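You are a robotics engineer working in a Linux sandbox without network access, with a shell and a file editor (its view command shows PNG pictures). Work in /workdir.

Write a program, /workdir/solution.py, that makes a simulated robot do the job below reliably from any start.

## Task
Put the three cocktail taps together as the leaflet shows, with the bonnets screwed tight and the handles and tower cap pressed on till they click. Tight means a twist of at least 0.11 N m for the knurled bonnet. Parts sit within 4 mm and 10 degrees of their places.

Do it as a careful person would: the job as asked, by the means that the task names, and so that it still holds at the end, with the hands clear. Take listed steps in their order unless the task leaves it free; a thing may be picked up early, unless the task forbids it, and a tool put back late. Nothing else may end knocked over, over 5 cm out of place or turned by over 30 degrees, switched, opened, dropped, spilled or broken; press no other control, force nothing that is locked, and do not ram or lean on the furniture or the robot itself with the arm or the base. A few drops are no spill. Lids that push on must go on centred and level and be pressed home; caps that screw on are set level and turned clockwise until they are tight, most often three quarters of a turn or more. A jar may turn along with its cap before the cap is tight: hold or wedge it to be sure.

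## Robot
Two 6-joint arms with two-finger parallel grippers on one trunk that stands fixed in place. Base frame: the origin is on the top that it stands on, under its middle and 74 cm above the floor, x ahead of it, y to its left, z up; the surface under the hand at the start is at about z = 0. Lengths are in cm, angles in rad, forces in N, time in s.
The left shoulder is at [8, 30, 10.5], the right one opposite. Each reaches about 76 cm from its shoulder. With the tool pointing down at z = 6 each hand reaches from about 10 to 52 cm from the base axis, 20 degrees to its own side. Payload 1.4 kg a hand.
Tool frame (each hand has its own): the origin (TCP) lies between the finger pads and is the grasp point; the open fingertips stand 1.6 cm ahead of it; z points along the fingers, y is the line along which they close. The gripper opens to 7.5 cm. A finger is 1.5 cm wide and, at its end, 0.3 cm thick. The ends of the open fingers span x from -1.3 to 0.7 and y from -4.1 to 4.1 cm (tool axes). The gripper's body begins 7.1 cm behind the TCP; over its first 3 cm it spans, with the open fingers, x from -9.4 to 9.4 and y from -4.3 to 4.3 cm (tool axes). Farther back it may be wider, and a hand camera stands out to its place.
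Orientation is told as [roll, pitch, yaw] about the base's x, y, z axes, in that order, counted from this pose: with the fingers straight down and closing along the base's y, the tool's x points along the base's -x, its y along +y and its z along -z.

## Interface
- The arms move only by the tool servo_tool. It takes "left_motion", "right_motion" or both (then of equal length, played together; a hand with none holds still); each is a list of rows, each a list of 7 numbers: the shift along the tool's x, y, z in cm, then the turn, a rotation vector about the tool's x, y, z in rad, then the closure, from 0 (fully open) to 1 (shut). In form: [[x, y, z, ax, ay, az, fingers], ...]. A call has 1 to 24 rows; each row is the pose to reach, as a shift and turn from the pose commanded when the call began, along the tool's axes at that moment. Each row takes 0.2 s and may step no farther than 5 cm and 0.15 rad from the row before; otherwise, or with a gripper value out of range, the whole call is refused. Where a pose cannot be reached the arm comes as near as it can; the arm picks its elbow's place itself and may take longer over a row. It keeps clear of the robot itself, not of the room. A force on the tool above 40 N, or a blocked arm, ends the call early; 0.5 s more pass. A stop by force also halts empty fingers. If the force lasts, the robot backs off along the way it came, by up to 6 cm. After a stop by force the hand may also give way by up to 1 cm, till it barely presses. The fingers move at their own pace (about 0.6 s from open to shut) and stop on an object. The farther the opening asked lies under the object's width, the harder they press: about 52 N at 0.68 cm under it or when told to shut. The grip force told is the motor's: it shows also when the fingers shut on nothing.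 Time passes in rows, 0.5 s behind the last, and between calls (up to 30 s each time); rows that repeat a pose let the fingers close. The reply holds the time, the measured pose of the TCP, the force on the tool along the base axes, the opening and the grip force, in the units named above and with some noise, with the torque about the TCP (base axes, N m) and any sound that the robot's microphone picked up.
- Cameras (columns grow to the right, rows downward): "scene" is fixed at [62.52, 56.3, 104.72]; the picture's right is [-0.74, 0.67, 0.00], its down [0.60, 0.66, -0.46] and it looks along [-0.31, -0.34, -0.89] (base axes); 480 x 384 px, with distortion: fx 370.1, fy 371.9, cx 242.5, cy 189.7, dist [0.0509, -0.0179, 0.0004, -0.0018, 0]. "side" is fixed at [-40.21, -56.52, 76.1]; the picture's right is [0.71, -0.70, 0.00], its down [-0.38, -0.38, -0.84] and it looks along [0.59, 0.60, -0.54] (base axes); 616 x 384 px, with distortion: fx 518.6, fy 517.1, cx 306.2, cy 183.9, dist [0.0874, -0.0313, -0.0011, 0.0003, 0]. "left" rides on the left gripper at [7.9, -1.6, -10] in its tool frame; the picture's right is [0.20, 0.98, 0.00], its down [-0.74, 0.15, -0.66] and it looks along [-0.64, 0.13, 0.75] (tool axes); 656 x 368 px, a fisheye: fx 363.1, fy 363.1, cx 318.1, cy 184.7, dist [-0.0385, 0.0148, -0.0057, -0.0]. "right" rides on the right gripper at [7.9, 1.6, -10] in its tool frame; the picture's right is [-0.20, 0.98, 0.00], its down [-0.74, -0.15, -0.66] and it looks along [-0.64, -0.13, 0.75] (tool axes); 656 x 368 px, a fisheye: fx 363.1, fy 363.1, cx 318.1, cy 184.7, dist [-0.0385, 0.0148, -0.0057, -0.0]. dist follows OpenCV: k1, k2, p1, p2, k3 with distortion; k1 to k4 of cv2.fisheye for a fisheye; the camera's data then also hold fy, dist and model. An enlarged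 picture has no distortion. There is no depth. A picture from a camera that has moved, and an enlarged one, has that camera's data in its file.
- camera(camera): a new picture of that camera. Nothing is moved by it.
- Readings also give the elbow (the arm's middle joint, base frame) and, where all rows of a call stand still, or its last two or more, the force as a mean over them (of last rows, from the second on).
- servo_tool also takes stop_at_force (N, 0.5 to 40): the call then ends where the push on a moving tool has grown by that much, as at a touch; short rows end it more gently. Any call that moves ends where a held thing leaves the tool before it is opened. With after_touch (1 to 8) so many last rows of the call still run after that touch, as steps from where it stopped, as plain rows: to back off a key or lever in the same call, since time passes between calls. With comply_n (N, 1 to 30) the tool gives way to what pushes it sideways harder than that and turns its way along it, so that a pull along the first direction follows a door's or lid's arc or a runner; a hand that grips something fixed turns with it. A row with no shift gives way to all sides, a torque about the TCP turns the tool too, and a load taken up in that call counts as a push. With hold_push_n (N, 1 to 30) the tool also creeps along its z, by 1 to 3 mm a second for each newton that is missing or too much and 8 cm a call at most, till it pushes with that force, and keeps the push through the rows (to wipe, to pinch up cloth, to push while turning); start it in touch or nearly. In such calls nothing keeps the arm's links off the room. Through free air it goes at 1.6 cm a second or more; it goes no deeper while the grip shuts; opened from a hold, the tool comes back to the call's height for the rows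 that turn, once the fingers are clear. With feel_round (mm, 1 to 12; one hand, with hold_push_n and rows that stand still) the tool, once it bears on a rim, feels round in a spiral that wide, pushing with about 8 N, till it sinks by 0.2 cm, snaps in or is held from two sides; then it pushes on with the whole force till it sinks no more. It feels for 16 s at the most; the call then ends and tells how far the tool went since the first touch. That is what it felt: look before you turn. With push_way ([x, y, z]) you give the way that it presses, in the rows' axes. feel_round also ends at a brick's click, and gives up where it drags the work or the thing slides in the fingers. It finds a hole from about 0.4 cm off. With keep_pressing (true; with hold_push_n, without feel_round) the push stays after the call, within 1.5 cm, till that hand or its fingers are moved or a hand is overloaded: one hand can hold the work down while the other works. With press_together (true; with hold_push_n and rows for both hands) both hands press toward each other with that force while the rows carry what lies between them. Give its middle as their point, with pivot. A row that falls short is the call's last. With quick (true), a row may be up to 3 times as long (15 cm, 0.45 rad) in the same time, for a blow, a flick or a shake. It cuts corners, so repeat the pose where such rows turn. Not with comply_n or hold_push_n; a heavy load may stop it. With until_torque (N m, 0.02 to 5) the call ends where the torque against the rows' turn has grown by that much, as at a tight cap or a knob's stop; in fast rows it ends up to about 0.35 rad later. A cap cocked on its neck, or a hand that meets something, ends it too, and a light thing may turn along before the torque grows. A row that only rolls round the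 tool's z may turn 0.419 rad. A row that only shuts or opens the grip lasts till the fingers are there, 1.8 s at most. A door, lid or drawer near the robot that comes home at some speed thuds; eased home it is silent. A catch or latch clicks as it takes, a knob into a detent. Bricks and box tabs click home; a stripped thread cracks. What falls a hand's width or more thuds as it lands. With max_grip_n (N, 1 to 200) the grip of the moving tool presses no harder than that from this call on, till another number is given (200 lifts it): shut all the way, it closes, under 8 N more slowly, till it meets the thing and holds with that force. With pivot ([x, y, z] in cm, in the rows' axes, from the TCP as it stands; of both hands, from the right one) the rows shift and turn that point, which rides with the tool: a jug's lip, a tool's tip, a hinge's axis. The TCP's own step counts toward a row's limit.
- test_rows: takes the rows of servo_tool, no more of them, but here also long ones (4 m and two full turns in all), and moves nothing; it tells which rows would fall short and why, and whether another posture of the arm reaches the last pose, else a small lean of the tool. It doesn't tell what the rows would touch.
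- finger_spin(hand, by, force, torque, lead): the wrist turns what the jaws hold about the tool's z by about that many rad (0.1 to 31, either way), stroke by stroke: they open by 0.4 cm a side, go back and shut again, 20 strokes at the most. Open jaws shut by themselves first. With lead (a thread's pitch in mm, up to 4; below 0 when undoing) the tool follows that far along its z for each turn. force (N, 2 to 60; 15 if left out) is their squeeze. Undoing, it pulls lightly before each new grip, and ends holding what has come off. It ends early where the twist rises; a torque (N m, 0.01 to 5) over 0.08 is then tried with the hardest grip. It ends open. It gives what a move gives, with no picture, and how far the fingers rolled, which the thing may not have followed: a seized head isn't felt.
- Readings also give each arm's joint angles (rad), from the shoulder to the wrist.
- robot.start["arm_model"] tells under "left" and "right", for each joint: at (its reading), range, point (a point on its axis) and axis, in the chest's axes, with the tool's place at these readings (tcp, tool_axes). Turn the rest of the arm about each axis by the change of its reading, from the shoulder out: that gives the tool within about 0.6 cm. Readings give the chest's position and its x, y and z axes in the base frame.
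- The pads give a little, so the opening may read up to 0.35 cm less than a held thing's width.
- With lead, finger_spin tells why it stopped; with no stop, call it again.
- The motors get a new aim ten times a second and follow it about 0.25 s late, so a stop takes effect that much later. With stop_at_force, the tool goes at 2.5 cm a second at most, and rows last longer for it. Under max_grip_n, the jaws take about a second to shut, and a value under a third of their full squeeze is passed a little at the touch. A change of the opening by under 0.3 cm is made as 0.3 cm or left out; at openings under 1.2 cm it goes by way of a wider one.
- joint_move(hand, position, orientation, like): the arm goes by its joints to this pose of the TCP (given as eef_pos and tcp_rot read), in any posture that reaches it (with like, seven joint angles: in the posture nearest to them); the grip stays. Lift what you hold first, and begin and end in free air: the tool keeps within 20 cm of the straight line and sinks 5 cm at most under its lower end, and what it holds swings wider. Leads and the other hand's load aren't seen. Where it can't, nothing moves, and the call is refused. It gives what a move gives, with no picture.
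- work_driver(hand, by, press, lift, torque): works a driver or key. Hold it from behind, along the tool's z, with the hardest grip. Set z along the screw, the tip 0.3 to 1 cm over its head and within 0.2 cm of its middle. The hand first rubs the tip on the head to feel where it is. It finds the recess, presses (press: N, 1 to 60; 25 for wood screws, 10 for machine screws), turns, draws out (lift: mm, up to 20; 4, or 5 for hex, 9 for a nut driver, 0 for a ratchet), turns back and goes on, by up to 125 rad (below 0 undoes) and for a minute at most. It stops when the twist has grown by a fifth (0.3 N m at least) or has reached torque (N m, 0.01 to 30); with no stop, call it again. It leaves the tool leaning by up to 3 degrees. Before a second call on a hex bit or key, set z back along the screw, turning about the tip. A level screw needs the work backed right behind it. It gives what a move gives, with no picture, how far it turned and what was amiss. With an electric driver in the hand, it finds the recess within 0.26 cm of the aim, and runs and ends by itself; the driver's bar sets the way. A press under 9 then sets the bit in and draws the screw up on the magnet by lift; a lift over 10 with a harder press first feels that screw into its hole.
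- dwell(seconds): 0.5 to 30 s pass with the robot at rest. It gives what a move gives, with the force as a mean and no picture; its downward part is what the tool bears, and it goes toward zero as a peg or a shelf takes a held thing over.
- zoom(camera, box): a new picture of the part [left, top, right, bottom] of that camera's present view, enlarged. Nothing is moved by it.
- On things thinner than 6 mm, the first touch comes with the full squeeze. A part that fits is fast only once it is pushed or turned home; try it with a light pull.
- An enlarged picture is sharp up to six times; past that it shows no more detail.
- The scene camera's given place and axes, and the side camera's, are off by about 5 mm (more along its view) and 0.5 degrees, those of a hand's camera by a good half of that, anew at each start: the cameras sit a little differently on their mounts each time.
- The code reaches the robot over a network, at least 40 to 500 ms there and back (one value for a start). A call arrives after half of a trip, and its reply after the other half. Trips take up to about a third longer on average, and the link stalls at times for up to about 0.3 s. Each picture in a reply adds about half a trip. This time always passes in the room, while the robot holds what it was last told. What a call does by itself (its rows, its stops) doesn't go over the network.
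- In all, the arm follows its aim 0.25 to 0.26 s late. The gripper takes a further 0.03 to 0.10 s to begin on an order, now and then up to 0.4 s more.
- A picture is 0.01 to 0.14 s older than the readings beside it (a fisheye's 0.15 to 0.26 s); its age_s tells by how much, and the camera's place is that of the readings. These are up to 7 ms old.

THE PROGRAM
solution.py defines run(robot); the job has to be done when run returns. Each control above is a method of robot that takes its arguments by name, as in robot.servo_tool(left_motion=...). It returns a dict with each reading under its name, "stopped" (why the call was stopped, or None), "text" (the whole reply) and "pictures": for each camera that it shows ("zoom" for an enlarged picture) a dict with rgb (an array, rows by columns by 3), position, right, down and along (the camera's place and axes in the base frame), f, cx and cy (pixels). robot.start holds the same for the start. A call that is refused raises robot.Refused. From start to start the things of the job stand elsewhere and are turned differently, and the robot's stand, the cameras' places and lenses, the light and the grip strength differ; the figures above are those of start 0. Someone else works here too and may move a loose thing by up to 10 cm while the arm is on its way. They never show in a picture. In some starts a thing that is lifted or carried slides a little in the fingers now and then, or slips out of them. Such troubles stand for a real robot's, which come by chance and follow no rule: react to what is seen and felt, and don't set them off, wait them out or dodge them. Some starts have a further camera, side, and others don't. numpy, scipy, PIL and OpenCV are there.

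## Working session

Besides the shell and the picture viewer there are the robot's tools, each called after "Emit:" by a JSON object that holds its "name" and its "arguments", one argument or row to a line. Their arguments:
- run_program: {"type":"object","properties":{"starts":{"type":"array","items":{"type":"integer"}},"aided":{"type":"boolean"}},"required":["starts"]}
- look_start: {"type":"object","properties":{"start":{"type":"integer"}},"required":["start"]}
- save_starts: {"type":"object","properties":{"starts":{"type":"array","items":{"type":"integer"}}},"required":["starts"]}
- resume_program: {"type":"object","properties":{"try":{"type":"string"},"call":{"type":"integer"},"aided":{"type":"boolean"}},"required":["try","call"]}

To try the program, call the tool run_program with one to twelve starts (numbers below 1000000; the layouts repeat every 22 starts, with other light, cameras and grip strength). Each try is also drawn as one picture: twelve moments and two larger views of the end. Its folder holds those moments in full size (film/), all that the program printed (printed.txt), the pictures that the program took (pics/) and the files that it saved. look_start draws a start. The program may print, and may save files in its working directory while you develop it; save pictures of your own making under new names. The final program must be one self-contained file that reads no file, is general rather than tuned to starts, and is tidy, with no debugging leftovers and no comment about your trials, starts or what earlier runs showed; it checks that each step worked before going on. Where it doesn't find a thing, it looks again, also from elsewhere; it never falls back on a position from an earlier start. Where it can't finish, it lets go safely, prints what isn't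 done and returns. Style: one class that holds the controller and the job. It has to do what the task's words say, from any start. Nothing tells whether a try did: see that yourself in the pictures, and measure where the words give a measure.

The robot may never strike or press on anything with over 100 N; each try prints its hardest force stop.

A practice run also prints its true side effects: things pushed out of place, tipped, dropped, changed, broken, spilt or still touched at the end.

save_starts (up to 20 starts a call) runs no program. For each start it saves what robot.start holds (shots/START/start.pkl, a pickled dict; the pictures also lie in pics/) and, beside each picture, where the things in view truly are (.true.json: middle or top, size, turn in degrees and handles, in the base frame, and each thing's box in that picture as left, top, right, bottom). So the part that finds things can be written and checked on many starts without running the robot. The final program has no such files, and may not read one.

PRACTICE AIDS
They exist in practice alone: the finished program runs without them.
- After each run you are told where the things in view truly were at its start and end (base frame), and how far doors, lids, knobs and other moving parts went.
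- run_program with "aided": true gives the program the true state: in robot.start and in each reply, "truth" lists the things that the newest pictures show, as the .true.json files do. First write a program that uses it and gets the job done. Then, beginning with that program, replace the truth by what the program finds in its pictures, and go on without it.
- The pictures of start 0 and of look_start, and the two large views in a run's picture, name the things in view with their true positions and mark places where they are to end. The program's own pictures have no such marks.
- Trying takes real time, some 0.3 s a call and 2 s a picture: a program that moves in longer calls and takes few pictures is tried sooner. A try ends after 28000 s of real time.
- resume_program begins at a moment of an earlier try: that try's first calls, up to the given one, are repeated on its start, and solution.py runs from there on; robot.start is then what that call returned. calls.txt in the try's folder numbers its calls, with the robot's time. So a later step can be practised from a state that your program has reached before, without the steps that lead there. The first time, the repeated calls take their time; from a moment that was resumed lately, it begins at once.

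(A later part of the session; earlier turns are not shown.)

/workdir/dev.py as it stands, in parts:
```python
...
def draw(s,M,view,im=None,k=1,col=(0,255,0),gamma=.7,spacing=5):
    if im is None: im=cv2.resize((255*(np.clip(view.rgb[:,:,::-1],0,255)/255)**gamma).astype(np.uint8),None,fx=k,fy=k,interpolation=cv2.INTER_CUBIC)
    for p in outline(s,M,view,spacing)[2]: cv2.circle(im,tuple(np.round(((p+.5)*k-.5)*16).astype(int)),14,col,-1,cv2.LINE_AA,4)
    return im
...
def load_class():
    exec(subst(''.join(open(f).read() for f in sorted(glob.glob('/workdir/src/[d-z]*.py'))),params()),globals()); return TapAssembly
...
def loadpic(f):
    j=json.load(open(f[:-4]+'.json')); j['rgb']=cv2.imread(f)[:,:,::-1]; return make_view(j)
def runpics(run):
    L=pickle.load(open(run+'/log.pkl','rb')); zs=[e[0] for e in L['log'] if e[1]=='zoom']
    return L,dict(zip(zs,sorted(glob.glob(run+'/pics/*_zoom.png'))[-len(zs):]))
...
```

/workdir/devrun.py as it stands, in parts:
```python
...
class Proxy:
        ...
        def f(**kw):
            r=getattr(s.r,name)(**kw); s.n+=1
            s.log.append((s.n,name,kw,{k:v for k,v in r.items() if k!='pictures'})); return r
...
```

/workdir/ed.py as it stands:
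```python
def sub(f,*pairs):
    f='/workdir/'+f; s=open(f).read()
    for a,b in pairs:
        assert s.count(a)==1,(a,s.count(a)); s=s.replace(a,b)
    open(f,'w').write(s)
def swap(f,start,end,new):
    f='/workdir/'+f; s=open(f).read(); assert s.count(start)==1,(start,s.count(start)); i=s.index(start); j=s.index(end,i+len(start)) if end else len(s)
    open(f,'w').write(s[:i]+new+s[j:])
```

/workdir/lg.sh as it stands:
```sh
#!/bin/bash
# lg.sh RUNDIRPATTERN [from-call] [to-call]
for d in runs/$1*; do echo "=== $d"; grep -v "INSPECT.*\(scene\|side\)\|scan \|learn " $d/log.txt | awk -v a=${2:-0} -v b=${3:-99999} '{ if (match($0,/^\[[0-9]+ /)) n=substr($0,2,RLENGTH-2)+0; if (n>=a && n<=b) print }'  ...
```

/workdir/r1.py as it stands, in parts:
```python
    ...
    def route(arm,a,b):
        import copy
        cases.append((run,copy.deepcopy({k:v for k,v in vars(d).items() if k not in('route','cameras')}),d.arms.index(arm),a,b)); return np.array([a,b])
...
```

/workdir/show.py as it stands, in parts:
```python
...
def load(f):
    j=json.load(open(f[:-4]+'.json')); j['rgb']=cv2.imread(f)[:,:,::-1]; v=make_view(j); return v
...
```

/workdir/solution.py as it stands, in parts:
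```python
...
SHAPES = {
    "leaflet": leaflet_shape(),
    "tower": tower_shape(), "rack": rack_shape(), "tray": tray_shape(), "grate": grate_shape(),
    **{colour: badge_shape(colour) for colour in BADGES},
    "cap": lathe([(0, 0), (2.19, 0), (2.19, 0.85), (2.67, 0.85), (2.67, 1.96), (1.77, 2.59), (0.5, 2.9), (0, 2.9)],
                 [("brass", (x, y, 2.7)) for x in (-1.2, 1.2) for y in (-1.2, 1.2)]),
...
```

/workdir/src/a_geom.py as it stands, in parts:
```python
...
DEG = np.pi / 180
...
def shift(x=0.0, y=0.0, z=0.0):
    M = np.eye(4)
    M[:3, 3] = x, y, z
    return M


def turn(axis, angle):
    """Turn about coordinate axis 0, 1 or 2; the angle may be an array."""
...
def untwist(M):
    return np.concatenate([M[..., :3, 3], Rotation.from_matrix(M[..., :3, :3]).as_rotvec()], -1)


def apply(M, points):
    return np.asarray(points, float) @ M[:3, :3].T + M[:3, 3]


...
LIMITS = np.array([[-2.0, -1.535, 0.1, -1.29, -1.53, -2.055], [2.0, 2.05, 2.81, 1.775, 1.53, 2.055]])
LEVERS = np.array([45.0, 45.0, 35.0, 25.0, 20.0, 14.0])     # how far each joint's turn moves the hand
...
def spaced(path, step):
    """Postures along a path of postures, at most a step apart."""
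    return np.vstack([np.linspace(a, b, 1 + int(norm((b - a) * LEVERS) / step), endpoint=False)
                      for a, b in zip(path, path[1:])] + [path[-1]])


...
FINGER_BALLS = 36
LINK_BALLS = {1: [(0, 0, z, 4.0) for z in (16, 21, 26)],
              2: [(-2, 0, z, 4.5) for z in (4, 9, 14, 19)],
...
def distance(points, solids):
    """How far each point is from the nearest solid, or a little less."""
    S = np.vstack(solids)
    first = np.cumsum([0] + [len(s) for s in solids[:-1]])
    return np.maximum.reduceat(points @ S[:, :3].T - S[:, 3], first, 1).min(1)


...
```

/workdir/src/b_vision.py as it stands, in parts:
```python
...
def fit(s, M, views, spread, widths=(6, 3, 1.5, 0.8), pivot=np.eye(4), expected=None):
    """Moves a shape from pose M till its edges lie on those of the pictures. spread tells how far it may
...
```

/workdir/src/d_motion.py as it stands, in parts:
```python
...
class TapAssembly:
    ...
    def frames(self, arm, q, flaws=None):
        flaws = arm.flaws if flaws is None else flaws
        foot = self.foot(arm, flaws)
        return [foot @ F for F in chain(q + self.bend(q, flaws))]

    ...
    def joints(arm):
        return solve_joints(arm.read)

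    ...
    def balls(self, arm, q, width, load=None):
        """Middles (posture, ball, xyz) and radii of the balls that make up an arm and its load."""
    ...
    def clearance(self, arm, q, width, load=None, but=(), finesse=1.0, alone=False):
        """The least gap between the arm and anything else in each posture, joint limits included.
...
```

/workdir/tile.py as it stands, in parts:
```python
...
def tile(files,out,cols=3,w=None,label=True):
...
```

```bash
cd /workdir; cat > r2.py <<'E'
from dev import *
import dev
T=load_class()
C=pickle.load(open('/tmp/c1.pkl','rb'))+pickle.load(open('/tmp/c2.pkl','rb'))
def mk(i):
    run,st,k,a,b=C[i]; d=T.__new__(T); vars(d).update(st); return d,d.arms[k],a,b
if __name__=='__main__':
  for i,c in enumerate(C):
    if c[0]=='032_start3':
        d,arm,a,b=mk(i); q=spaced([a,b],1.5); g=d.clearance(arm,q,arm.width,arm.held)
        print(i,arm.name,arm.held and arm.held.kind,a,b,'ends',g[[0,-1]],'min',g.min().round(1))
E
python3 r2.py
```

```text
110 left None [ 0.35 -0.55  1.55  1.55  0.    0.  ] [ 0.47  -0.099  1.866  1.233 -0.169 -0.887] ends [4.364 3.453] min 3.5
111 left tray [ 0.487 -0.067  1.917  1.148 -0.167 -0.871] [-1.035 -0.13   1.912  1.166  0.073  0.541] ends [3.08  1.988] min -3.8
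112 left None [ 0.35 -0.55  1.55  1.55  0.    0.  ] [ 0.167 -0.412  2.209  0.638  0.185  0.26 ] ends [4.364 2.974] min 2.6
113 left grate [ 0.138 -0.313  2.203  0.54   0.168  0.237] [-1.235  0.29   1.41   1.11  -0.667 -1.131] ends [0.7   1.691] min -3.4
114 left None [ 0.35 -0.55  1.55  1.55  0.    0.  ] [-0.122  0.276  1.492  0.896  0.003  0.057] ends [4.364 3.206] min 3.2
115 left cap [-0.125  0.338  1.479  0.847  0.002  0.054] [-0.548  0.272  0.787  1.602 -0.025 -0.014] ends [2.9   1.901] min -1.5
116 right None [-0.35 -0.55  1.55  1.55  0.    0.  ] [ 0.346 -0.353  2.175  0.612  0.292  0.291] ends [4.238 1.388] min 1.2
117 right red [ 0.31  -0.263  2.138  0.551  0.268  0.263] [1.001 0.441 0.605 1.629 0.63  0.818] ends [0.727 2.101] min 0.4
118 left None [ 0.35 -0.55  1.55  1.55  0.    0.  ] [-0.937  0.297  0.682  1.717 -0.494 -0.831] ends [4.364 1.499] min 0.2
119 left red [-0.898  0.316  0.698  1.664 -0.479 -0.792] [-0.498 -0.137  1.235  1.449 -0.292 -0.413] ends [2.101 2.101] min 1.5
120 right None [-0.35 -0.55  1.55  1.55  0.    0.  ] [ 0.03  -0.447  2.239  0.597  0.075  0.056] ends [4.238 1.388] min 1.4
121 right orange [ 0.02  -0.344  2.201  0.532  0.068  0.049] [1.001 0.441 0.605 1.629 0.63  0.818] ends [0.727 2.101] min 0.3
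122 left None [ 0.35 -0.55  1.55  1.55  0.    0.  ] [-0.937  0.297  0.682  1.717 -0.494 -0.831] ends [4.364 1.499] min 0.2
123 left orange [-0.898  0.316  0.698  1.664 -0.479 -0.792] [-0.732  0.049  1.041  1.523 -0.407 -0.627] ends [2.101 1.17 ] min 1.2
124 right None [-0.35 -0.55  1.55  1.55  0.    0.  ] [ 0.592 -0.183  2.037  0.655  0.451  0.495] ends [4.238 1.388] min 1.0
125 right green [ 0.545 -0.112  2.003  0.6    0.421  0.454] [1.001 0.441 0.605 1.629 0.63  0.818] ends [0.727 2.101] min 0.6
126 left None [ 0.35 -0.55  1.55  1.55  0.    0.  ] [-1.129  0.834  0.512  1.393 -0.29  -0.644] ends [4.364 2.281] min -0.8
127 left lever [-1.114  0.891  0.452  1.391 -0.284 -0.629] [-0.476 -0.197  1.253  1.61   0.005  0.052] ends [2.6 1.9] min -1.4
128 left None [ 0.35 -0.55  1.55  1.55  0.    0.  ] [-1.264  0.524  1.133  0.993  0.043  0.127] ends [4.364 3.233] min -2.3
129 left bush [-1.268  0.577  1.061  1.011  0.041  0.123] [-0.475 -0.188  1.221  1.635  0.005  0.052] ends [2.914 1.3  ] min -1.3
130 left None [ 0.35 -0.55  1.55  1.55  0.    0.  ] [ 0.214  0.1    1.729  0.839 -0.007  0.047] ends [4.364 3.064] min 3.1
131 left bonnet [ 0.212  0.145  1.67   0.852 -0.008  0.045] [-0.475 -0.184  1.208  1.643  0.005  0.052] ends [4.8 1.5] min -1.0
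132 left None [ 0.35 -0.55  1.55  1.55  0.    0.  ] [-1.016  0.841  0.475  1.154 -0.377 -0.468] ends [4.364 1.642] min -1.1
133 left handle [-0.996  1.001  0.186  1.277 -0.365 -0.451] [-0.458 -0.315  1.167  1.554  0.028  0.054] ends [1.984 2.4  ] min -0.3
134 right None [-0.35 -0.55  1.55  1.55  0.    0.  ] [ 0.257 -0.568  2.276  0.767 -0.013 -0.03 ] ends [4.238 1.95 ] min 1.1
135 right lever [ 0.258 -0.469  2.257  0.686 -0.012 -0.029] [ 1.023  0.37   0.745  1.349 -0.025 -0.035] ends [2.6 1.9] min -0.7
136 right None [-0.35 -0.55  1.55  1.55  0.    0.  ] [ 0.092 -0.421  2.112  0.987  0.167  0.281] ends [4.238 2.153] min 2.0
137 right lever [ 0.068 -0.354  2.112  0.915  0.156  0.26 ] [0.937 0.3   0.761 1.582 0.022 0.037] ends [2.6 1.9] min 0.9
138 right None [-0.35 -0.55  1.55  1.55  0.    0.  ] [ 1.255 -0.124  2.078  0.514 -0.101 -0.125] ends [4.238 4.444] min 0.2
139 right bush [ 1.264 -0.051  2.007  0.511 -0.095 -0.118] [ 1.023  0.38   0.703  1.382 -0.025 -0.035] ends [4.3 1.3] min -0.4
140 right None [-0.35 -0.55  1.55  1.55  0.    0.  ] [ 0.389 -0.54   2.238  1.216  0.453  1.005] ends [4.238 3.462] min 2.3
141 right bush [ 0.307 -0.515  2.238  1.154  0.431  0.917] [0.937 0.312 0.717 1.614 0.022 0.037] ends [3.243 1.3  ] min 0.8
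142 right None [-0.35 -0.55  1.55  1.55  0.    0.  ] [ 0.408 -0.37   2.197  1.446 -0.706 -1.745] ends [4.238 2.85 ] min 2.4
143 right bonnet [ 0.527 -0.415  2.197  1.39  -0.712 -1.589] [ 1.023  0.385  0.686  1.393 -0.025 -0.035] ends [4.116 1.5  ] min -0.6
144 left None [ 0.35 -0.55  1.55  1.55  0.    0.  ] [-1.226 -0.616  2.368  0.881  0.646  0.889] ends [4.364 2.681] min -1.8
145 left bonnet [-1.34  -0.587  2.334  0.808  0.59   0.763] [-0.881 -0.188  1.367  1.127 -0.018 -0.006] ends [1.73 1.5 ] min 0.1
146 right None [-0.35 -0.55  1.55  1.55  0.    0.  ] [ 0.009 -0.269  2.02   0.637  0.061  0.041] ends [4.238 1.52 ] min 1.5
147 right handle [ 0.002 -0.183  1.959  0.611  0.056  0.036] [ 1.021  0.466  0.366  1.546 -0.027 -0.034] ends [1.961 2.4  ] min 0.1
148 right None [-0.35 -0.55  1.55  1.55  0.    0.  ] [ 0.194 -0.151  1.873  0.753  0.059  0.055] ends [4.238 1.642] min 1.6
149 right handle [ 0.187 -0.075  1.818  0.732  0.055  0.05 ] [ 0.899  0.254  0.623  1.595 -0.105 -0.131] ends [5.3 2.4] min -0.1
```

```bash
cd /workdir; cat > r3.py <<'E'
from r2 import *
def why(d,arm,q):
    M,R=d.balls(arm,q[None],arm.width,arm.held); M=M[0]; out=[]
    for t in d.things:
        if t is arm.held or t.lost: continue
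        g=distance(apply(inv(t.pose),M),SHAPES[t.kind].solids)-R; out.append((g.min().round(1),t.kind,int(g.argmin()),M[g.argmin()].round(0)))
    for n,S in enumerate(d.room+d.unseen):
        g=distance(M,[S])-R; out.append((g.min().round(1),'room%d'%n,int(g.argmin()),M[g.argmin()].round(0)))
    o=d.arms[1-d.arms.index(arm)]; th,sz=d.balls(o,d.joints(o)[None],7.5); g=(cdist(M,th[0])-sz-2).min(1)-R; out.append((g.min().round(1),'other',int(g.argmin()),M[g.argmin()].round(0)))
    out.append((round(150*np.minimum(q-LIMITS[0],LIMITS[1]-q).min(),1),'lim',0,0))
    return sorted(out,key=lambda o:o[0])[:3]
if __name__=='__main__':
  for i in map(int,sys.argv[1:]):
    d,arm,a,b=mk(i); print(i,[(t.kind,t.pose[:3,3].round(0)) for t in d.things if t.kind in('rack','leaflet')])
    for q in spaced([a,b],4): print(q.round(2),d.frames(arm,q)[6][:3,3].round(0),d.clearance(arm,q[None],arm.width,arm.held).round(1),*why(d,arm,q))
E
python3 r3.py 127 133 | sed 's/np.float64//g; s/array//g; s/  */ /g'
```

```text
127 [('leaflet', ([14., 36., 0.])), ('rack', ([ -2., -34., 0.]))]
[-1.11 0.89 0.45 1.39 -0.28 -0.63] [ -7. -26. 8.] [2.6] ((0.3), 'cap', 51, ([ -8., -26., 19.])) ((1.4), 'handle', 4, ([ -5., -25., 8.])) ((2.0), 'handle', 20, ([ -8., -28., 7.]))
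[-1.08 0.83 0.5 1.4 -0.27 -0.59] [ -6. -24. 10.] [2.7] ((1.0), 'cap', 41, ([ -3., -23., 19.])) ((1.9), 'handle', 93, ([ -6., -25., 8.])) ((2.2), 'handle', 81, ([ -6., -25., 7.]))
[-1.04 0.76 0.55 1.42 -0.25 -0.55] [ -6. -22. 11.] [2.1] ((0.9), 'cap', 47, ([ -5., -20., 19.])) ((1.7), 'handle', 84, ([ -5., -22., 8.])) ((2.1), 'room4', 60, ([-26., 8., 22.]))
[-1. 0.7 0.59 1.43 -0.23 -0.51] [ -5. -20. 13.] [2.8] ((0.3), 'cap', 50, ([ -6., -17., 20.])) ((2.8), 'room4', 60, ([-26., 9., 23.])) ((3.1), 'handle', 90, ([ -4., -20., 9.]))
[-0.96 0.64 0.64 1.44 -0.22 -0.47] [ -4. -18. 14.] [2.8] ((0.8), 'cap', 14, ([ -5., -15., 20.])) ((2.8), 'green', 50, ([ -5., -15., 21.])) ((2.9), 'tower', 14, ([ -5., -15., 20.]))
[-0.93 0.57 0.69 1.46 -0.2 -0.43] [ -4. -16. 16.] [0.6] ((0.5), 'cap', 12, ([ -2., -14., 20.])) ((0.6), 'green', 50, ([ -5., -12., 23.])) ((1.5), 'tower', 11, ([ -4., -13., 19.]))
[-0.89 0.51 0.73 1.47 -0.18 -0.39] [ -4. -14. 17.] [-1.1] ((-1.1), 'green', 50, ([ -4., -10., 24.])) ((0.4), 'cap', 11, ([ -3., -11., 21.])) ((0.5), 'tower', 8, ([ -3., -12., 19.]))
[-0.85 0.44 0.78 1.48 -0.17 -0.35] [ -4. -12. 18.] [-1.2] ((-1.2), 'green', 50, ([-4., -8., 25.])) ((-0.0), 'tower', 2, ([ -3., -10., 18.])) ((0.4), 'cap', 8, ([-3., -9., 20.]))
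[-0.81 0.38 0.83 1.49 -0.15 -0.31] [-4. -9. 20.] [-1.] ((-1.0), 'tower', 70, ([-4., -9., 17.])) ((-0.6), 'green', 14, ([-4., -6., 25.])) ((0.6), 'cap', 6, ([-2., -8., 21.]))
[-0.78 0.32 0.88 1.51 -0.13 -0.27] [-4. -7. 21.] [-1.] ((-1.0), 'tower', 70, ([-4., -7., 18.])) ((-0.6), 'green', 27, ([ -4., -10., 23.])) ((0.3), 'cap', 5, ([-3., -5., 21.]))
[-0.74 0.25 0.92 1.52 -0.11 -0.23] [-4. -5. 22.] [-1.] ((-1.0), 'green', 27, ([-5., -7., 24.])) ((-0.7), 'tower', 80, ([-4., -5., 18.])) ((-0.2), 'orange', 8, ([-4., -3., 24.]))
[-0.7 0.19 0.97 1.53 -0.1 -0.19] [-5. -3. 22.] [-0.7] ((-0.7), 'orange', 8, ([-4., -1., 24.])) ((-0.1), 'green', 25, ([-4., -5., 24.])) ((0.1), 'tower', 80, ([-5., -3., 19.]))
[-0.66 0.12 1.02 1.55 -0.08 -0.15] [-5. -1. 23.] [-0.6] ((-0.6), 'tower', 84, ([-5., -1., 19.])) ((-0.6), 'orange', 5, ([-5., 1., 24.])) ((0.5), 'cap', 0, ([-4., 0., 22.]))
[-0.63 0.06 1.06 1.56 -0.06 -0.11] [-6. 1. 24.] [-0.4] ((-0.4), 'orange', 3, ([-5., 2., 23.])) ((0.0), 'tower', 90, ([-5., 1., 20.])) ((0.4), 'cap', 92, ([-5., 1., 21.]))
[-0.59 -0. 1.11 1.57 -0.05 -0.07] [-7. 3. 24.] [0.9] ((0.7), 'cap', 91, ([-6., 2., 21.])) ((0.9), 'red', 2, ([-6., 4., 24.])) ((1.0), 'orange', 90, ([-6., 3., 21.]))
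[-0.55 -0.07 1.16 1.58 -0.03 -0.03] [-8. 5. 25.] [0.7] ((0.7), 'red', 4, ([-6., 6., 25.])) ((0.9), 'cap', 90, ([-7., 5., 21.])) ((1.7), 'tower', 84, ([-7., 5., 21.]))
[-0.51 -0.13 1.21 1.6 -0.01 0.01] [-9. 6. 25.] [1.4] ((1.4), 'red', 7, ([-7., 7., 26.])) ((1.6), 'cap', 90, ([-8., 6., 21.])) ((1.7), 'tower', 80, ([-9., 6., 21.]))
[-0.48 -0.2 1.25 1.61 0. 0.05] [-10. 8. 25.] [1.9] ((1.9), 'tower', 80, ([-10., 8., 21.])) ((2.2), 'cap', 90, ([-9., 8., 21.])) ((2.5), 'red', 7, ([-8., 9., 27.]))
133 [('leaflet', ([14., 36., 0.])), ('rack', ([ -2., -34., 0.]))]
[-1. 1. 0.19 1.28 -0.37 -0.45] [ 3. -27. 11.] [2.] ((-1.1), 'cap', 60, ([-24., 7., 19.])) ((1.2), 'handle', 87, ([ 3., -28., 9.])) ((1.5), 'lever', 61, ([-22., 3., 22.]))
[-0.97 0.93 0.24 1.29 -0.34 -0.42] [ 3. -25. 13.] [3.4] ((-0.1), 'cap', 60, ([-24., 7., 20.])) ((1.0), 'lever', 61, ([-22., 4., 23.])) ((1.4), 'handle', 85, ([ 3., -26., 8.]))
[-0.94 0.86 0.29 1.31 -0.32 -0.4 ] [ 4. -23. 15.] [3.] ((0.8), 'cap', 60, ([-24., 8., 21.])) ((2.2), 'lever', 61, ([-22., 5., 24.])) ((3.0), 'room4', 60, ([-24., 8., 21.]))
[-0.91 0.79 0.34 1.32 -0.3 -0.37] [ 4. -22. 17.] [2.1] ((1.2), 'cap', 59, ([ -9., -17., 20.])) ((2.1), 'room4', 60, ([-24., 9., 22.])) ((2.7), 'lever', 60, ([-24., 9., 22.]))
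[-0.88 0.72 0.39 1.34 -0.28 -0.34] [ 4. -20. 19.] [2.5] ((1.8), 'cap', 8, ([ 4., -16., 21.])) ((2.3), 'lever', 60, ([-25., 10., 23.])) ((2.5), 'room4', 60, ([-25., 10., 23.]))
[-0.85 0.65 0.44 1.35 -0.26 -0.32] [ 4. -18. 20.] [2.2] ((1.4), 'cap', 2, ([ 5., -15., 20.])) ((2.0), 'lever', 60, ([-25., 11., 23.])) ((2.2), 'green', 59, ([ -9., -13., 24.]))
[-0.83 0.59 0.5 1.36 -0.24 -0.29] [ 3. -15. 22.] [2.4] ((1.7), 'cap', 91, ([ 4., -16., 20.])) ((2.0), 'lever', 60, ([-25., 12., 24.])) ((2.4), 'green', 59, ([ -9., -11., 25.]))
[-0.8 0.52 0.55 1.38 -0.22 -0.26] [ 3. -13. 23.] [2.8] ((1.6), 'cap', 97, ([ 4., -13., 21.])) ((2.6), 'lever', 60, ([-26., 13., 25.])) ((2.8), 'green', 59, ([-10., -9., 27.]))
[-0.77 0.45 0.6 1.39 -0.2 -0.24] [ 3. -11. 25.] [3.3] ((1.3), 'cap', 74, ([ 2., -12., 20.])) ((3.2), 'lever', 60, ([-26., 13., 25.])) ((3.3), 'green', 59, ([-10., -7., 28.]))
[-0.74 0.38 0.65 1.41 -0.18 -0.21] [ 2. -9. 26.] [3.2] ((0.8), 'cap', 76, ([ 1., -9., 21.])) ((3.2), 'green', 26, ([ -1., -11., 28.])) ((3.6), 'lever', 60, ([-27., 14., 26.]))
[-0.71 0.31 0.7 1.42 -0.16 -0.19] [ 1. -7. 27.] [3.1] ((0.5), 'cap', 79, ([ 1., -7., 21.])) ((3.1), 'green', 26, ([-1., -9., 29.])) ((4.0), 'tower', 79, ([ 1., -7., 21.]))
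[-0.68 0.24 0.75 1.44 -0.14 -0.16] [ 0. -5. 28.] [0.9] ((0.9), 'cap', 79, ([ 0., -5., 22.])) ((2.0), 'tower', 79, ([ 0., -5., 22.])) ((3.1), 'green', 23, ([-2., -7., 28.]))
[-0.66 0.17 0.81 1.45 -0.12 -0.13] [-1. -3. 29.] [1.3] ((1.3), 'cap', 79, ([-1., -3., 23.])) ((2.7), 'tower', 109, ([ 0., -3., 23.])) ((2.8), 'green', 18, ([-1., -6., 28.]))
[-0.63 0.1 0.86 1.47 -0.1 -0.11] [-2. -1. 30.] [1.7] ((1.7), 'cap', 109, ([-1., -1., 23.])) ((1.8), 'orange', 73, ([-3., -2., 23.])) ((2.9), 'green', 85, ([-2., -2., 24.]))
[-0.6 0.03 0.91 1.48 -0.08 -0.08] [-3. 0. 30.] [0.6] ((0.6), 'orange', 73, ([-4., -0., 24.])) ((2.3), 'cap', 109, ([-2., 0., 24.])) ((3.9), 'tower', 109, ([-2., 0., 24.]))
[-0.57 -0.04 0.96 1.5 -0.05 -0.05] [-5. 2. 31.] [-0.1] ((-0.1), 'orange', 73, ([-5., 2., 24.])) ((2.8), 'red', 79, ([-4., 3., 24.])) ((3.2), 'cap', 109, ([-3., 2., 24.]))
[-0.54 -0.11 1.01 1.51 -0.03 -0.03] [-6. 4. 31.] [0.9] ((0.9), 'orange', 102, ([-5., 3., 25.])) ((1.6), 'red', 79, ([-6., 4., 25.])) ((3.7), 'cap', 109, ([-5., 4., 25.]))
[-0.51 -0.18 1.06 1.52 -0.01 0. ] [-7. 5. 31.] [1.] ((1.0), 'red', 109, ([-6., 5., 25.])) ((2.3), 'orange', 102, ([-7., 4., 25.])) ((2.9), 'lever', 79, ([-7., 6., 25.]))
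[-0.49 -0.25 1.12 1.54 0.01 0.03] [-9. 7. 31.] [2.4] ((2.4), 'red', 110, ([-8., 7., 27.])) ((2.5), 'lever', 79, ([-9., 7., 25.])) ((3.6), 'orange', 102, ([-8., 6., 25.]))
[-0.46 -0.32 1.17 1.55 0.03 0.05] [-10. 8. 31.] [2.4] ((2.4), 'lever', 109, ([-9., 8., 25.])) ((4.0), 'bonnet', 109, ([-9., 8., 25.])) ((4.0), 'red', 110, ([-9., 8., 26.]))
```

```bash
cd /workdir; cat > e1.py <<'E'
from ed import sub, swap
sub('src/a_geom.py',("for z in (16, 21, 26)]","for z in (18, 22, 26)]"))
E
python3 e1.py; cat > r4.py <<'E'
from r2 import *
par=int(sys.argv[1]); kinds=sys.argv[2:]
tot=0
for i,c in enumerate(C):
    if i%4//2!=par: continue
    d,arm,a,b=mk(i); t0=time.time(); k=arm.held.kind if arm.held else None
    if kinds and k not in kinds: continue
    try:
        p=d.route(arm,a,b); L=norm(np.diff(p,axis=0)*LEVERS,axis=1).sum(); D=norm((b-a)*LEVERS); tl=top=0
        if arm.held:
            P=d.frames(arm,spaced(p,3))[6]@arm.held.grip; tl=np.arccos(np.clip(P[:,:3,2]@P[-1,:3,2],-1,1).min())/DEG; top=P[:,2,3].max()
        s='D %d L %d tilt %d top %d'%(D,L,tl,top); bad=tl>25 or L>D+60
    except dev.Setback as e: s=str(e); bad=True
    t=time.time()-t0; tot+=t
    if bad or t>8: print(i,c[0],arm.name,k,s,'%.0fs'%t,flush=True)
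print('total',tot)
E
export OMP_NUM_THREADS=1 OPENBLAS_NUM_THREADS=1
(timeout 570 python3 r4.py 0 > /tmp/s1.txt 2>&1 &) ; timeout 570 python3 r4.py 1 > /tmp/s2.txt 2>&1; sleep 1; cat /tmp/s1.txt /tmp/s2.txt | sort -n
```

```text
total 366.803258895874
1 031_start0 left tray D 69 L 186 tilt 71 top 38 28s
41 035_start45 left grate D 67 L 211 tilt 49 top 28 25s
51 035_start45 left lever D 45 L 60 tilt 27 top 27 1s
111 032_start3 left tray D 71 L 135 tilt 45 top 32 27s
113 032_start3 left grate D 78 L 177 tilt 19 top 17 29s
151 035_start48 left tray D 70 L 131 tilt 26 top 25 35s
153 035_start48 left grate D 73 L 182 tilt 54 top 29 38s
163 035_start48 left lever D 51 L 62 tilt 28 top 33 1s
189 032_start5 left grate D 63 L 149 tilt 29 top 25 17s
233 035_start57 right red D 93 L 126 tilt 28 top 24 5s
261 035_start50 left tray D 73 L 155 tilt 68 top 36 27s
263 035_start50 left grate D 76 L 220 tilt 29 top 21 36s
297 035_start51 left tray D 79 L 106 tilt 6 top 6 17s
299 035_start51 left grate D 68 L 148 tilt 46 top 27 35s
317 035_start51 left handle D 49 L 90 tilt 50 top 38 1s
335 035_start52 left tray D 70 L 114 tilt 11 top 8 10s
337 035_start52 left grate D 73 L 181 tilt 31 top 22 33s
433 035_start54 right bonnet D 66 L 85 tilt 25 top 25 3s
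475 035_start56 left tray D 66 L 139 tilt 51 top 34 28s
511 035_start58 left tray D 83 L 173 tilt 58 top 32 22s
```

```bash
cd /workdir; W=210 ./lg.sh 032_start5 228 262; python3 show.py r032_start5 c4 w400 238-262
```

```text
=== runs/032_start5
[228 513s] approach off mm [-0.2 -0.9 -1.9] deg [0.3 0.1 -0.1] F [-0.4, 1.5, -2.1] T [-0.03, -0.01, -0.03] w 4.37 38.3
[229 516s] low off mm [8.4 -1.2 15.1] deg [-1.2 -3.6 0.7] F [-0.6, -0.4, 6.5] T [0.1, 0.02, 0.05] w 4.35 38.2
[229 516s] true [35.3, 18.4, 23.1] [19.6, 26.7] -96.0 14
[230 522s] > {} ['heard: thud', 'stopped in row 24 (left hand): the held thing left the tool; the commanded pose is now the measured one']
[230 522s] SETBACK the red slipped out of the fingers true [27.6, 9.8, 3.0] [2.6, 3.4] 154.0 90
[230 522s] checkpoint setback 548
[235 533s] SCAN 235 left red 3
[236 533s] INSPECT red left no match 0.65 paint 0.0 share 0.84 n 203 at [-8.13 10.37 2.2 ] 179.73 tilt 4.07
[237 533s] INSPECT red left no match 0.62 paint 0.0 share 0.56 n 135 at [-8.21 7.85 2.64] 0.79 tilt 1.83
[238 533s] INSPECT red left no match 0.59 paint 0.0 share 0.28 n 65 at [-7.81 5.4 2.59] 3.45 tilt 1.53
[240 552s] SCAN 240 left red 3
[241 552s] INSPECT red left sure match 0.63 paint 1.0 share 0.78 n 270 at [-15.51 0.02 3.63] 3.56 tilt 90.39
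[243 576s] INSPECT red left sure match 0.67 paint 1.0 share 0.9 n 302 at [-15.48 -0.47 3.27] 7.13 tilt 89.86
[243 576s] SETBACK no arm can carry the red to its place true [27.6, 9.8, 3.0] [2.6, 3.4] 154.0 90
[243 576s] checkpoint setback 616
[243 576s] SETBACK no arm can carry the red to its place true [27.6, 9.8, 3.0] [2.6, 3.4] 154.0 90
[243 576s] checkpoint setback 616
[243 576s] SETBACK no arm can carry the red to its place true [27.6, 9.8, 3.0] [2.6, 3.4] 154.0 90
[243 576s] checkpoint setback 616
[243 576s] SETBACK no arm can carry the red to its place true [27.6, 9.8, 3.0] [2.6, 3.4] 154.0 90
[243 576s] checkpoint setback 616
[243 576s] SETBACK no arm can carry the red to its place true [27.6, 9.8, 3.0] [2.6, 3.4] 154.0 90
[243 576s] checkpoint setback 616
[243 576s] SETBACK no arm can carry the red to its place true [27.6, 9.8, 3.0] [2.6, 3.4] 154.0 90
[243 576s] checkpoint setback 616
[243 576s] SETBACK no arm can carry the red to its place true [27.6, 9.8, 3.0] [2.6, 3.4] 154.0 90
[243 576s] checkpoint setback 616
[243 576s] SETBACK no arm can carry the red to its place true [27.6, 9.8, 3.0] [2.6, 3.4] 154.0 90
[243 576s] checkpoint setback 616
[243 576s] Traceback (most recent call last):
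 File "solution.py", line 1924, in run
 try: experiment(d)
 ~~~~~~~~~~^^^
 File "solution.py", line 1942, in experiment
 d.say('STEP',kind,goal[:3,3]); d.mount(kind,goal); d.checkpoint('done '+kind)
 ~~~~~~~^^^^^^^^^^^
 File "solution.py", line 1804, in mount
 raise Setback("the %s could not be mounted" % kind)
<run_path>.Setback: the red could not be mounted
```

View /workdir/view/a.png

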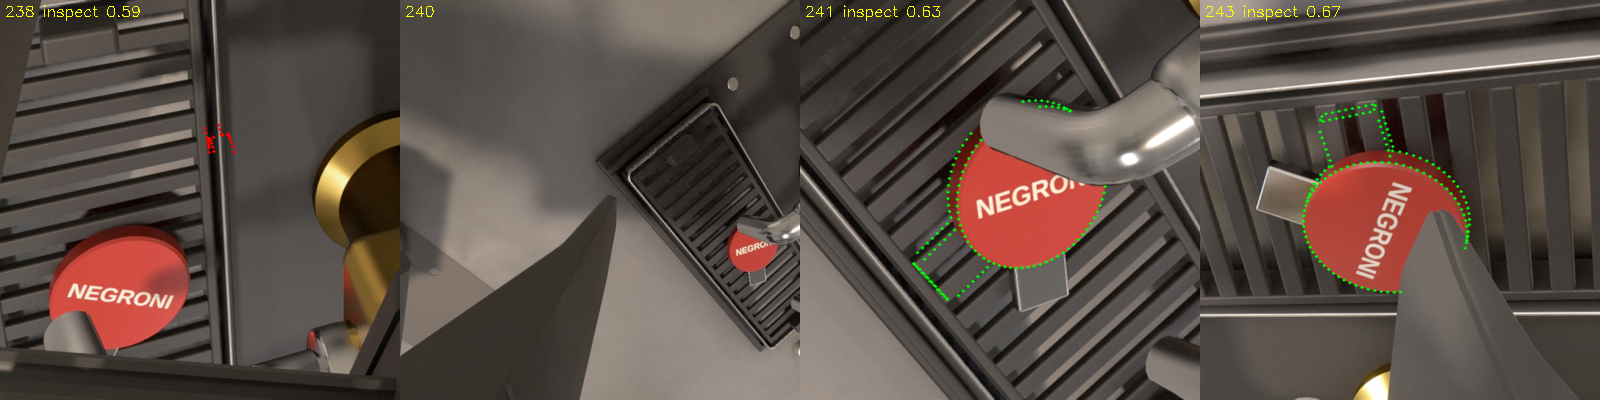

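```bash
cd /workdir; W=230 ./lg.sh 032_start5 190 229; python3 show.py r032_start5 c4 w400 195-229
```

```text
=== runs/032_start5
[191 444s] sight_place match 0.77 133 moved mm [0.3 1.8 -0.1] deg [0. -0.2 0.2]
[194 451s] approach off mm [0.9 0.1 -0.6] deg [-0.5 -0.2 -0. ] F [1.2, -1.8, 2.8] T [0.03, 0.05, 0.02] w 0.0 40.5
[195 452s] push [-0.51 0.3 23.5 ] [0.55 -0.32 -0.77] [-1.6, 0.6, 3.2] true [39.3, 10.5, 20.6] [19.1, 22.0] -120.0 0
[196 453s] push [-0.59 0.28 23.37] [0.56 -0.31 -0.77] [0.4, -0.2, 12.4] true [39.3, 10.5, 20.6] [19.1, 22.0] -120.0 0
[197 454s] push [-0.62 0.51 23.18] [0.55 -0.31 -0.77] [-1.4, 0.0, 16.6] true [39.3, 10.5, 20.6] [19.1, 22.0] -120.0 0
[198 456s] > {} ['heard: snap']
[198 456s] push [-0.65 0.48 22.61] [0.54 -0.31 -0.78] [-1.1, 1.1, 17.9] true [39.3, 10.5, 20.5] [19.0, 21.9] -120.0 0
[199 458s] push [-0.34 0.28 23.71] [0.56 -0.33 -0.76] [-1.4, 0.2, -2.5] true [39.3, 10.5, 20.5] [19.0, 21.9] -120.0 0
[200 460s] pressed true [39.3, 10.5, 20.5] [19.0, 21.9] -120.0 0
[200 460s] checkpoint done cap 483
[200 460s] STEP red [-4.79 7.8 18.6 ]
[200 460s] fetch red left tilt 60.0 w 5.0 [0. 0. 0.]
[203 467s] INSPECT red left sure match 0.81 paint 0.99 share 0.76 n 165 at [3.95 -31.72 1.2 ] -8.64 tilt 0.23
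[206 473s] approach off mm [0.5 -0.5 -0.5] deg [0.1 0.2 -0.2] F [0.7, -3.3, -0.6] T [-0.02, -0.05, 0.03] w 6.26 0.1
[208 478s] lifted off mm [0. 0. 0.] deg [-0. -0. 0.] F [1.4, -3.8, 0.4] T [0.02, 0.05, 0.05] w 4.56 36.1
[208 478s] carry red 85 92 top 25.75 tilt 2.2 cpu 0.4
[210 483s] measure_grip match 0.66 229 moved mm [0.8 -0.4 -15.4] deg [2.1 -1.3 1.1]
[211 483s] measure_grip match 0.66 230 moved mm [-0.2 -0.1 -0. ] deg [0.3 -0.8 0.4]
[213 486s] sight_place match 0.63 185 moved mm [-0.3 2.8 0. ] deg [0.1 -0.6 0.4]
[213 486s] CROSS red left hand [34.86 18.25 24.15] z [0.84 -0.05] true [34.6, 18.1, 24.2] [20.7, 27.8] -92.0 7
[215 489s] approach off mm [-0.3 0.5 0.2] deg [-0. 0.3 -0.1] F [0.6, -0.4, 1.4] T [0.03, 0.04, 0.04] w 4.56 35.5
[216 492s] low off mm [8.1 -2.2 13. ] deg [-1.2 -3.6 0.5] F [0.2, -0.2, 5.7] T [0.07, 0.05, 0.01] w 4.54 34.1
[216 492s] true [35.2, 18.3, 23.1] [19.6, 26.6] -93.0 13
[218 500s] low off mm [6.3 -1.6 10.6] deg [-1.4 -3. 0.7] F [1.0, -1.0, 9.9] T [0.13, -0.07, 0.01] w 4.51 32.4
[218 500s] true [35.0, 18.3, 23.1] [19.7, 26.6] -92.0 12
[219 500s] measure_grip match 0.65 197 moved mm [-0.3 0.3 -1.2] deg [0.7 -1.9 3.4]
[221 503s] measure_grip match 0.65 224 moved mm [0.4 -0.4 -0.3] deg [-0.6 3. -0.2]
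[223 506s] sight_place match 0.64 203 moved mm [-0.4 0.7 -0.7] deg [0.4 0.4 0. ]
[223 506s] CROSS red left hand [33.81 18.71 23.2 ] z [0.82 -0.1 ] true [34.0, 18.5, 23.2] [19.6, 26.7] -94.0 12
[228 513s] approach off mm [-0.2 -0.9 -1.9] deg [0.3 0.1 -0.1] F [-0.4, 1.5, -2.1] T [-0.03, -0.01, -0.03] w 4.37 38.3
[229 516s] low off mm [8.4 -1.2 15.1] deg [-1.2 -3.6 0.7] F [-0.6, -0.4, 6.5] T [0.1, 0.02, 0.05] w 4.35 38.2
[229 516s] true [35.3, 18.4, 23.1] [19.6, 26.7] -96.0 14
```

View /workdir/view/a.png

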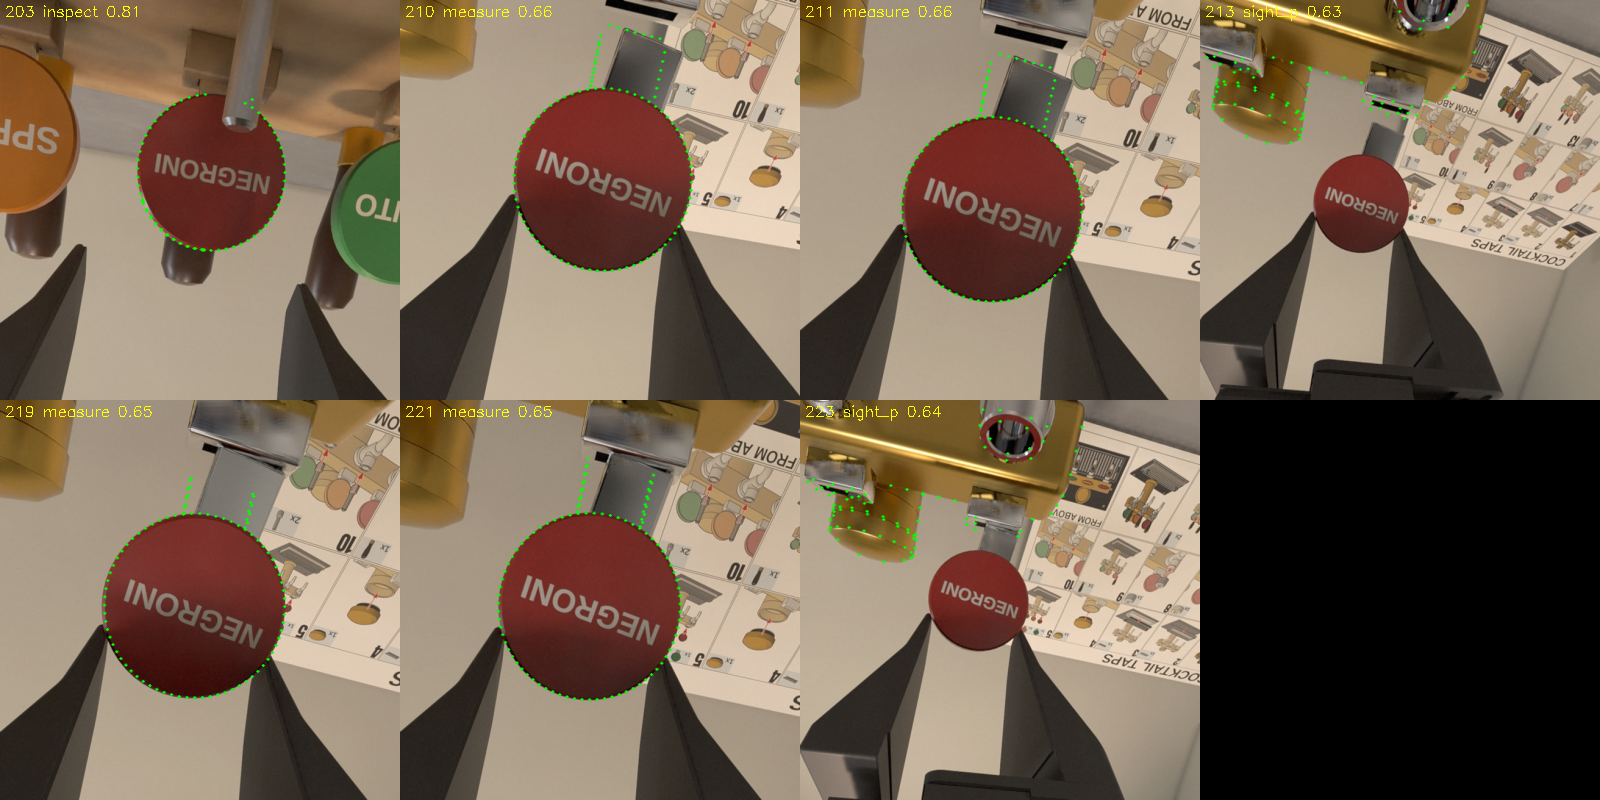

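```bash
cd /workdir; cat > q2.py <<'E'
from dev import *
L,P=runpics('/workdir/runs/032_start5'); ims=[]
DISC=shift(z=4.02)
for n in (210,211,219,221,241,243):
    F=[f for f in L['fits'] if f['n']==n][-1]; v=loadpic(P[n]); v.pose=F['C']; v.screens=F['screens']; s=SHAPES['red']; t0=time.time()
    span=180 if n>230 else 24
    fits=[(a,fit(s,F['M']@DISC@turn(0,a*DEG)@inv(DISC),[v],[.2,.2,.2,.05,.04,.04],(4,2,1.2,.9),DISC)) for a in range(-span,span,4)]
    fits.sort(key=lambda f:-f[1].match); print(n,round(F['match'],2),[(a,round(float(f.match),2)) for a,f in fits[:8]],round(time.time()-t0,1),np.arccos(fits[0][1].pose[2,2])/DEG,untwist(fits[0][1].pose)[3:]/DEG)
    ims.append(draw(s,fits[0][1].pose,v,k=400/max(v.size)))
tile(ims,'view/a.png',3)
E
python3 q2.py
```

```text
210 0.66 [(4, 0.84), (12, 0.84), (8, 0.84), (20, 0.68), (16, 0.68), (0, 0.66), (-4, 0.65), (-24, 0.64)] 0.2 10.472606222857012 [10.347 -1.621  1.002]
211 0.66 [(8, 0.84), (4, 0.84), (12, 0.83), (16, 0.68), (20, 0.68), (0, 0.66), (-8, 0.65), (-4, 0.65)] 0.2 11.259460983882578 [11.065 -2.092  3.682]
219 0.65 [(12, 0.82), (8, 0.82), (4, 0.82), (16, 0.74), (0, 0.73), (-4, 0.71), (-8, 0.71), (-12, 0.7)] 0.2 12.898527377543338 [10.224 -7.892 10.132]
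221 0.65 [(4, 0.86), (8, 0.85), (12, 0.83), (20, 0.74), (16, 0.73), (-12, 0.68), (-20, 0.67), (-16, 0.67)] 0.2 10.355033148793726 [ 8.145  6.394 -0.22 ]
241 0.63 [(-160, 0.78), (-156, 0.78), (-168, 0.78), (-164, 0.77), (-152, 0.77), (-56, 0.76), (-64, 0.76), (-60, 0.76)] 2.0 89.38548604497882 [-117.643   16.471  118.76 ]
243 0.67 [(156, 0.81), (164, 0.81), (160, 0.81), (168, 0.8), (172, 0.8), (176, 0.79), (-176, 0.77), (-180, 0.77)] 1.9 90.15199783911116 [ 109.857   30.514 -109.521]
```

View /workdir/view/a.png

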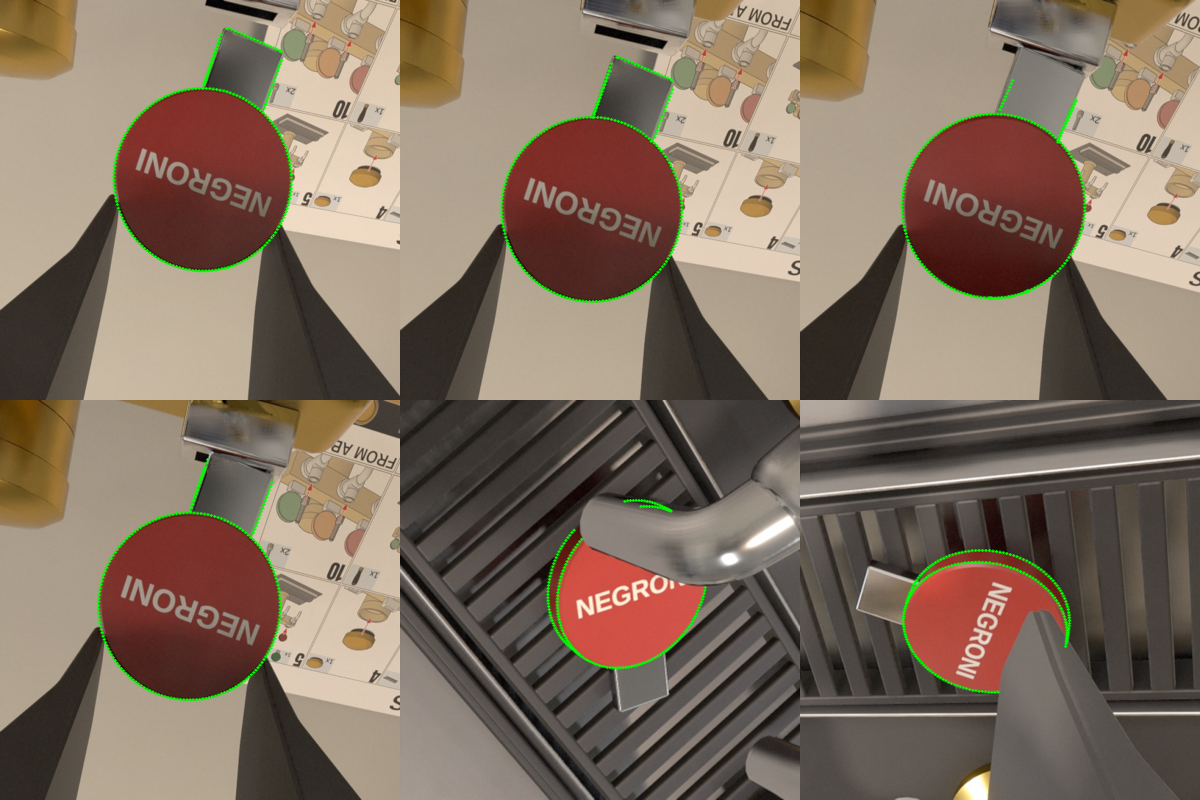

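```bash
cd /workdir; cat > q2.py <<'E'
from dev import *
L,P=runpics('/workdir/runs/032_start5'); ims=[]
DISC=shift(z=4.02)
for n in (210,211,219,221,241,243):
    F=[f for f in L['fits'] if f['n']==n][-1]; v=loadpic(P[n]); v.pose=F['C']; v.screens=F['screens']; s=SHAPES['red']; t0=time.time()
    span=180 if n>230 else 24; scale=v.f/norm((F['M']@DISC-v.pose)[:3,3])
    fits=[(a,fit(s,F['M']@DISC@turn(0,a*DEG)@inv(DISC),[v],[.1,.2,.2,.05,.01,.01],np.geomspace(.06*scale+1,.9,4),DISC)) for a in range(-span,span,4)]
    fits.sort(key=lambda f:-(f[1].match-.3)*f[1].count); print(n,round(scale),round(F['match'],2),[(a,round(float(f.match),2),round((f.match-.3)*f.count)) for a,f in fits[:9]],round(time.time()-t0,1),untwist(fits[0][1].pose)[3:]/DEG)
    ims.append(draw(s,fits[0][1].pose,v,k=400/max(v.size)))
tile(ims,'view/a.png',3)
E
python3 q2.py
```

```text
210 56 0.66 [(8, 0.84, 123), (4, 0.84, 123), (12, 0.82, 119), (20, 0.69, 88), (16, 0.68, 86), (0, 0.65, 81), (-8, 0.65, 80), (-4, 0.65, 79), (-24, 0.64, 78)] 0.2 [10.429 -1.165  1.233]
211 57 0.66 [(4, 0.84, 123), (12, 0.83, 122), (8, 0.83, 121), (20, 0.68, 87), (16, 0.68, 86), (0, 0.66, 83), (-4, 0.65, 81), (-8, 0.65, 80), (-16, 0.64, 79)] 0.2 [10.598 -1.573  1.654]
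219 57 0.65 [(8, 0.74, 92), (4, 0.74, 92), (12, 0.74, 92), (16, 0.68, 78), (20, 0.64, 72), (0, 0.61, 65), (-8, 0.62, 65), (-20, 0.59, 64), (-4, 0.61, 64)] 0.2 [ 8.353 -4.653  4.955]
221 57 0.65 [(8, 0.83, 119), (4, 0.83, 119), (12, 0.83, 119), (16, 0.73, 97), (20, 0.68, 89), (-20, 0.67, 82), (-12, 0.68, 82), (-8, 0.67, 81), (-24, 0.66, 81)] 0.2 [9.372 3.373 2.468]
241 56 0.63 [(-56, 0.73, 106), (-60, 0.73, 106), (-64, 0.73, 106), (-52, 0.7, 97), (156, 0.66, 93), (160, 0.66, 93), (-68, 0.68, 92), (-152, 0.76, 92), (168, 0.68, 91)] 2.0 [-48.769  79.635  50.063]
243 52 0.67 [(-60, 0.76, 133), (-52, 0.76, 133), (-56, 0.76, 132), (-48, 0.69, 113), (8, 0.66, 111), (4, 0.67, 111), (12, 0.66, 111), (0, 0.67, 110), (-4, 0.66, 110)] 1.9 [-49.439  79.431  49.121]
```

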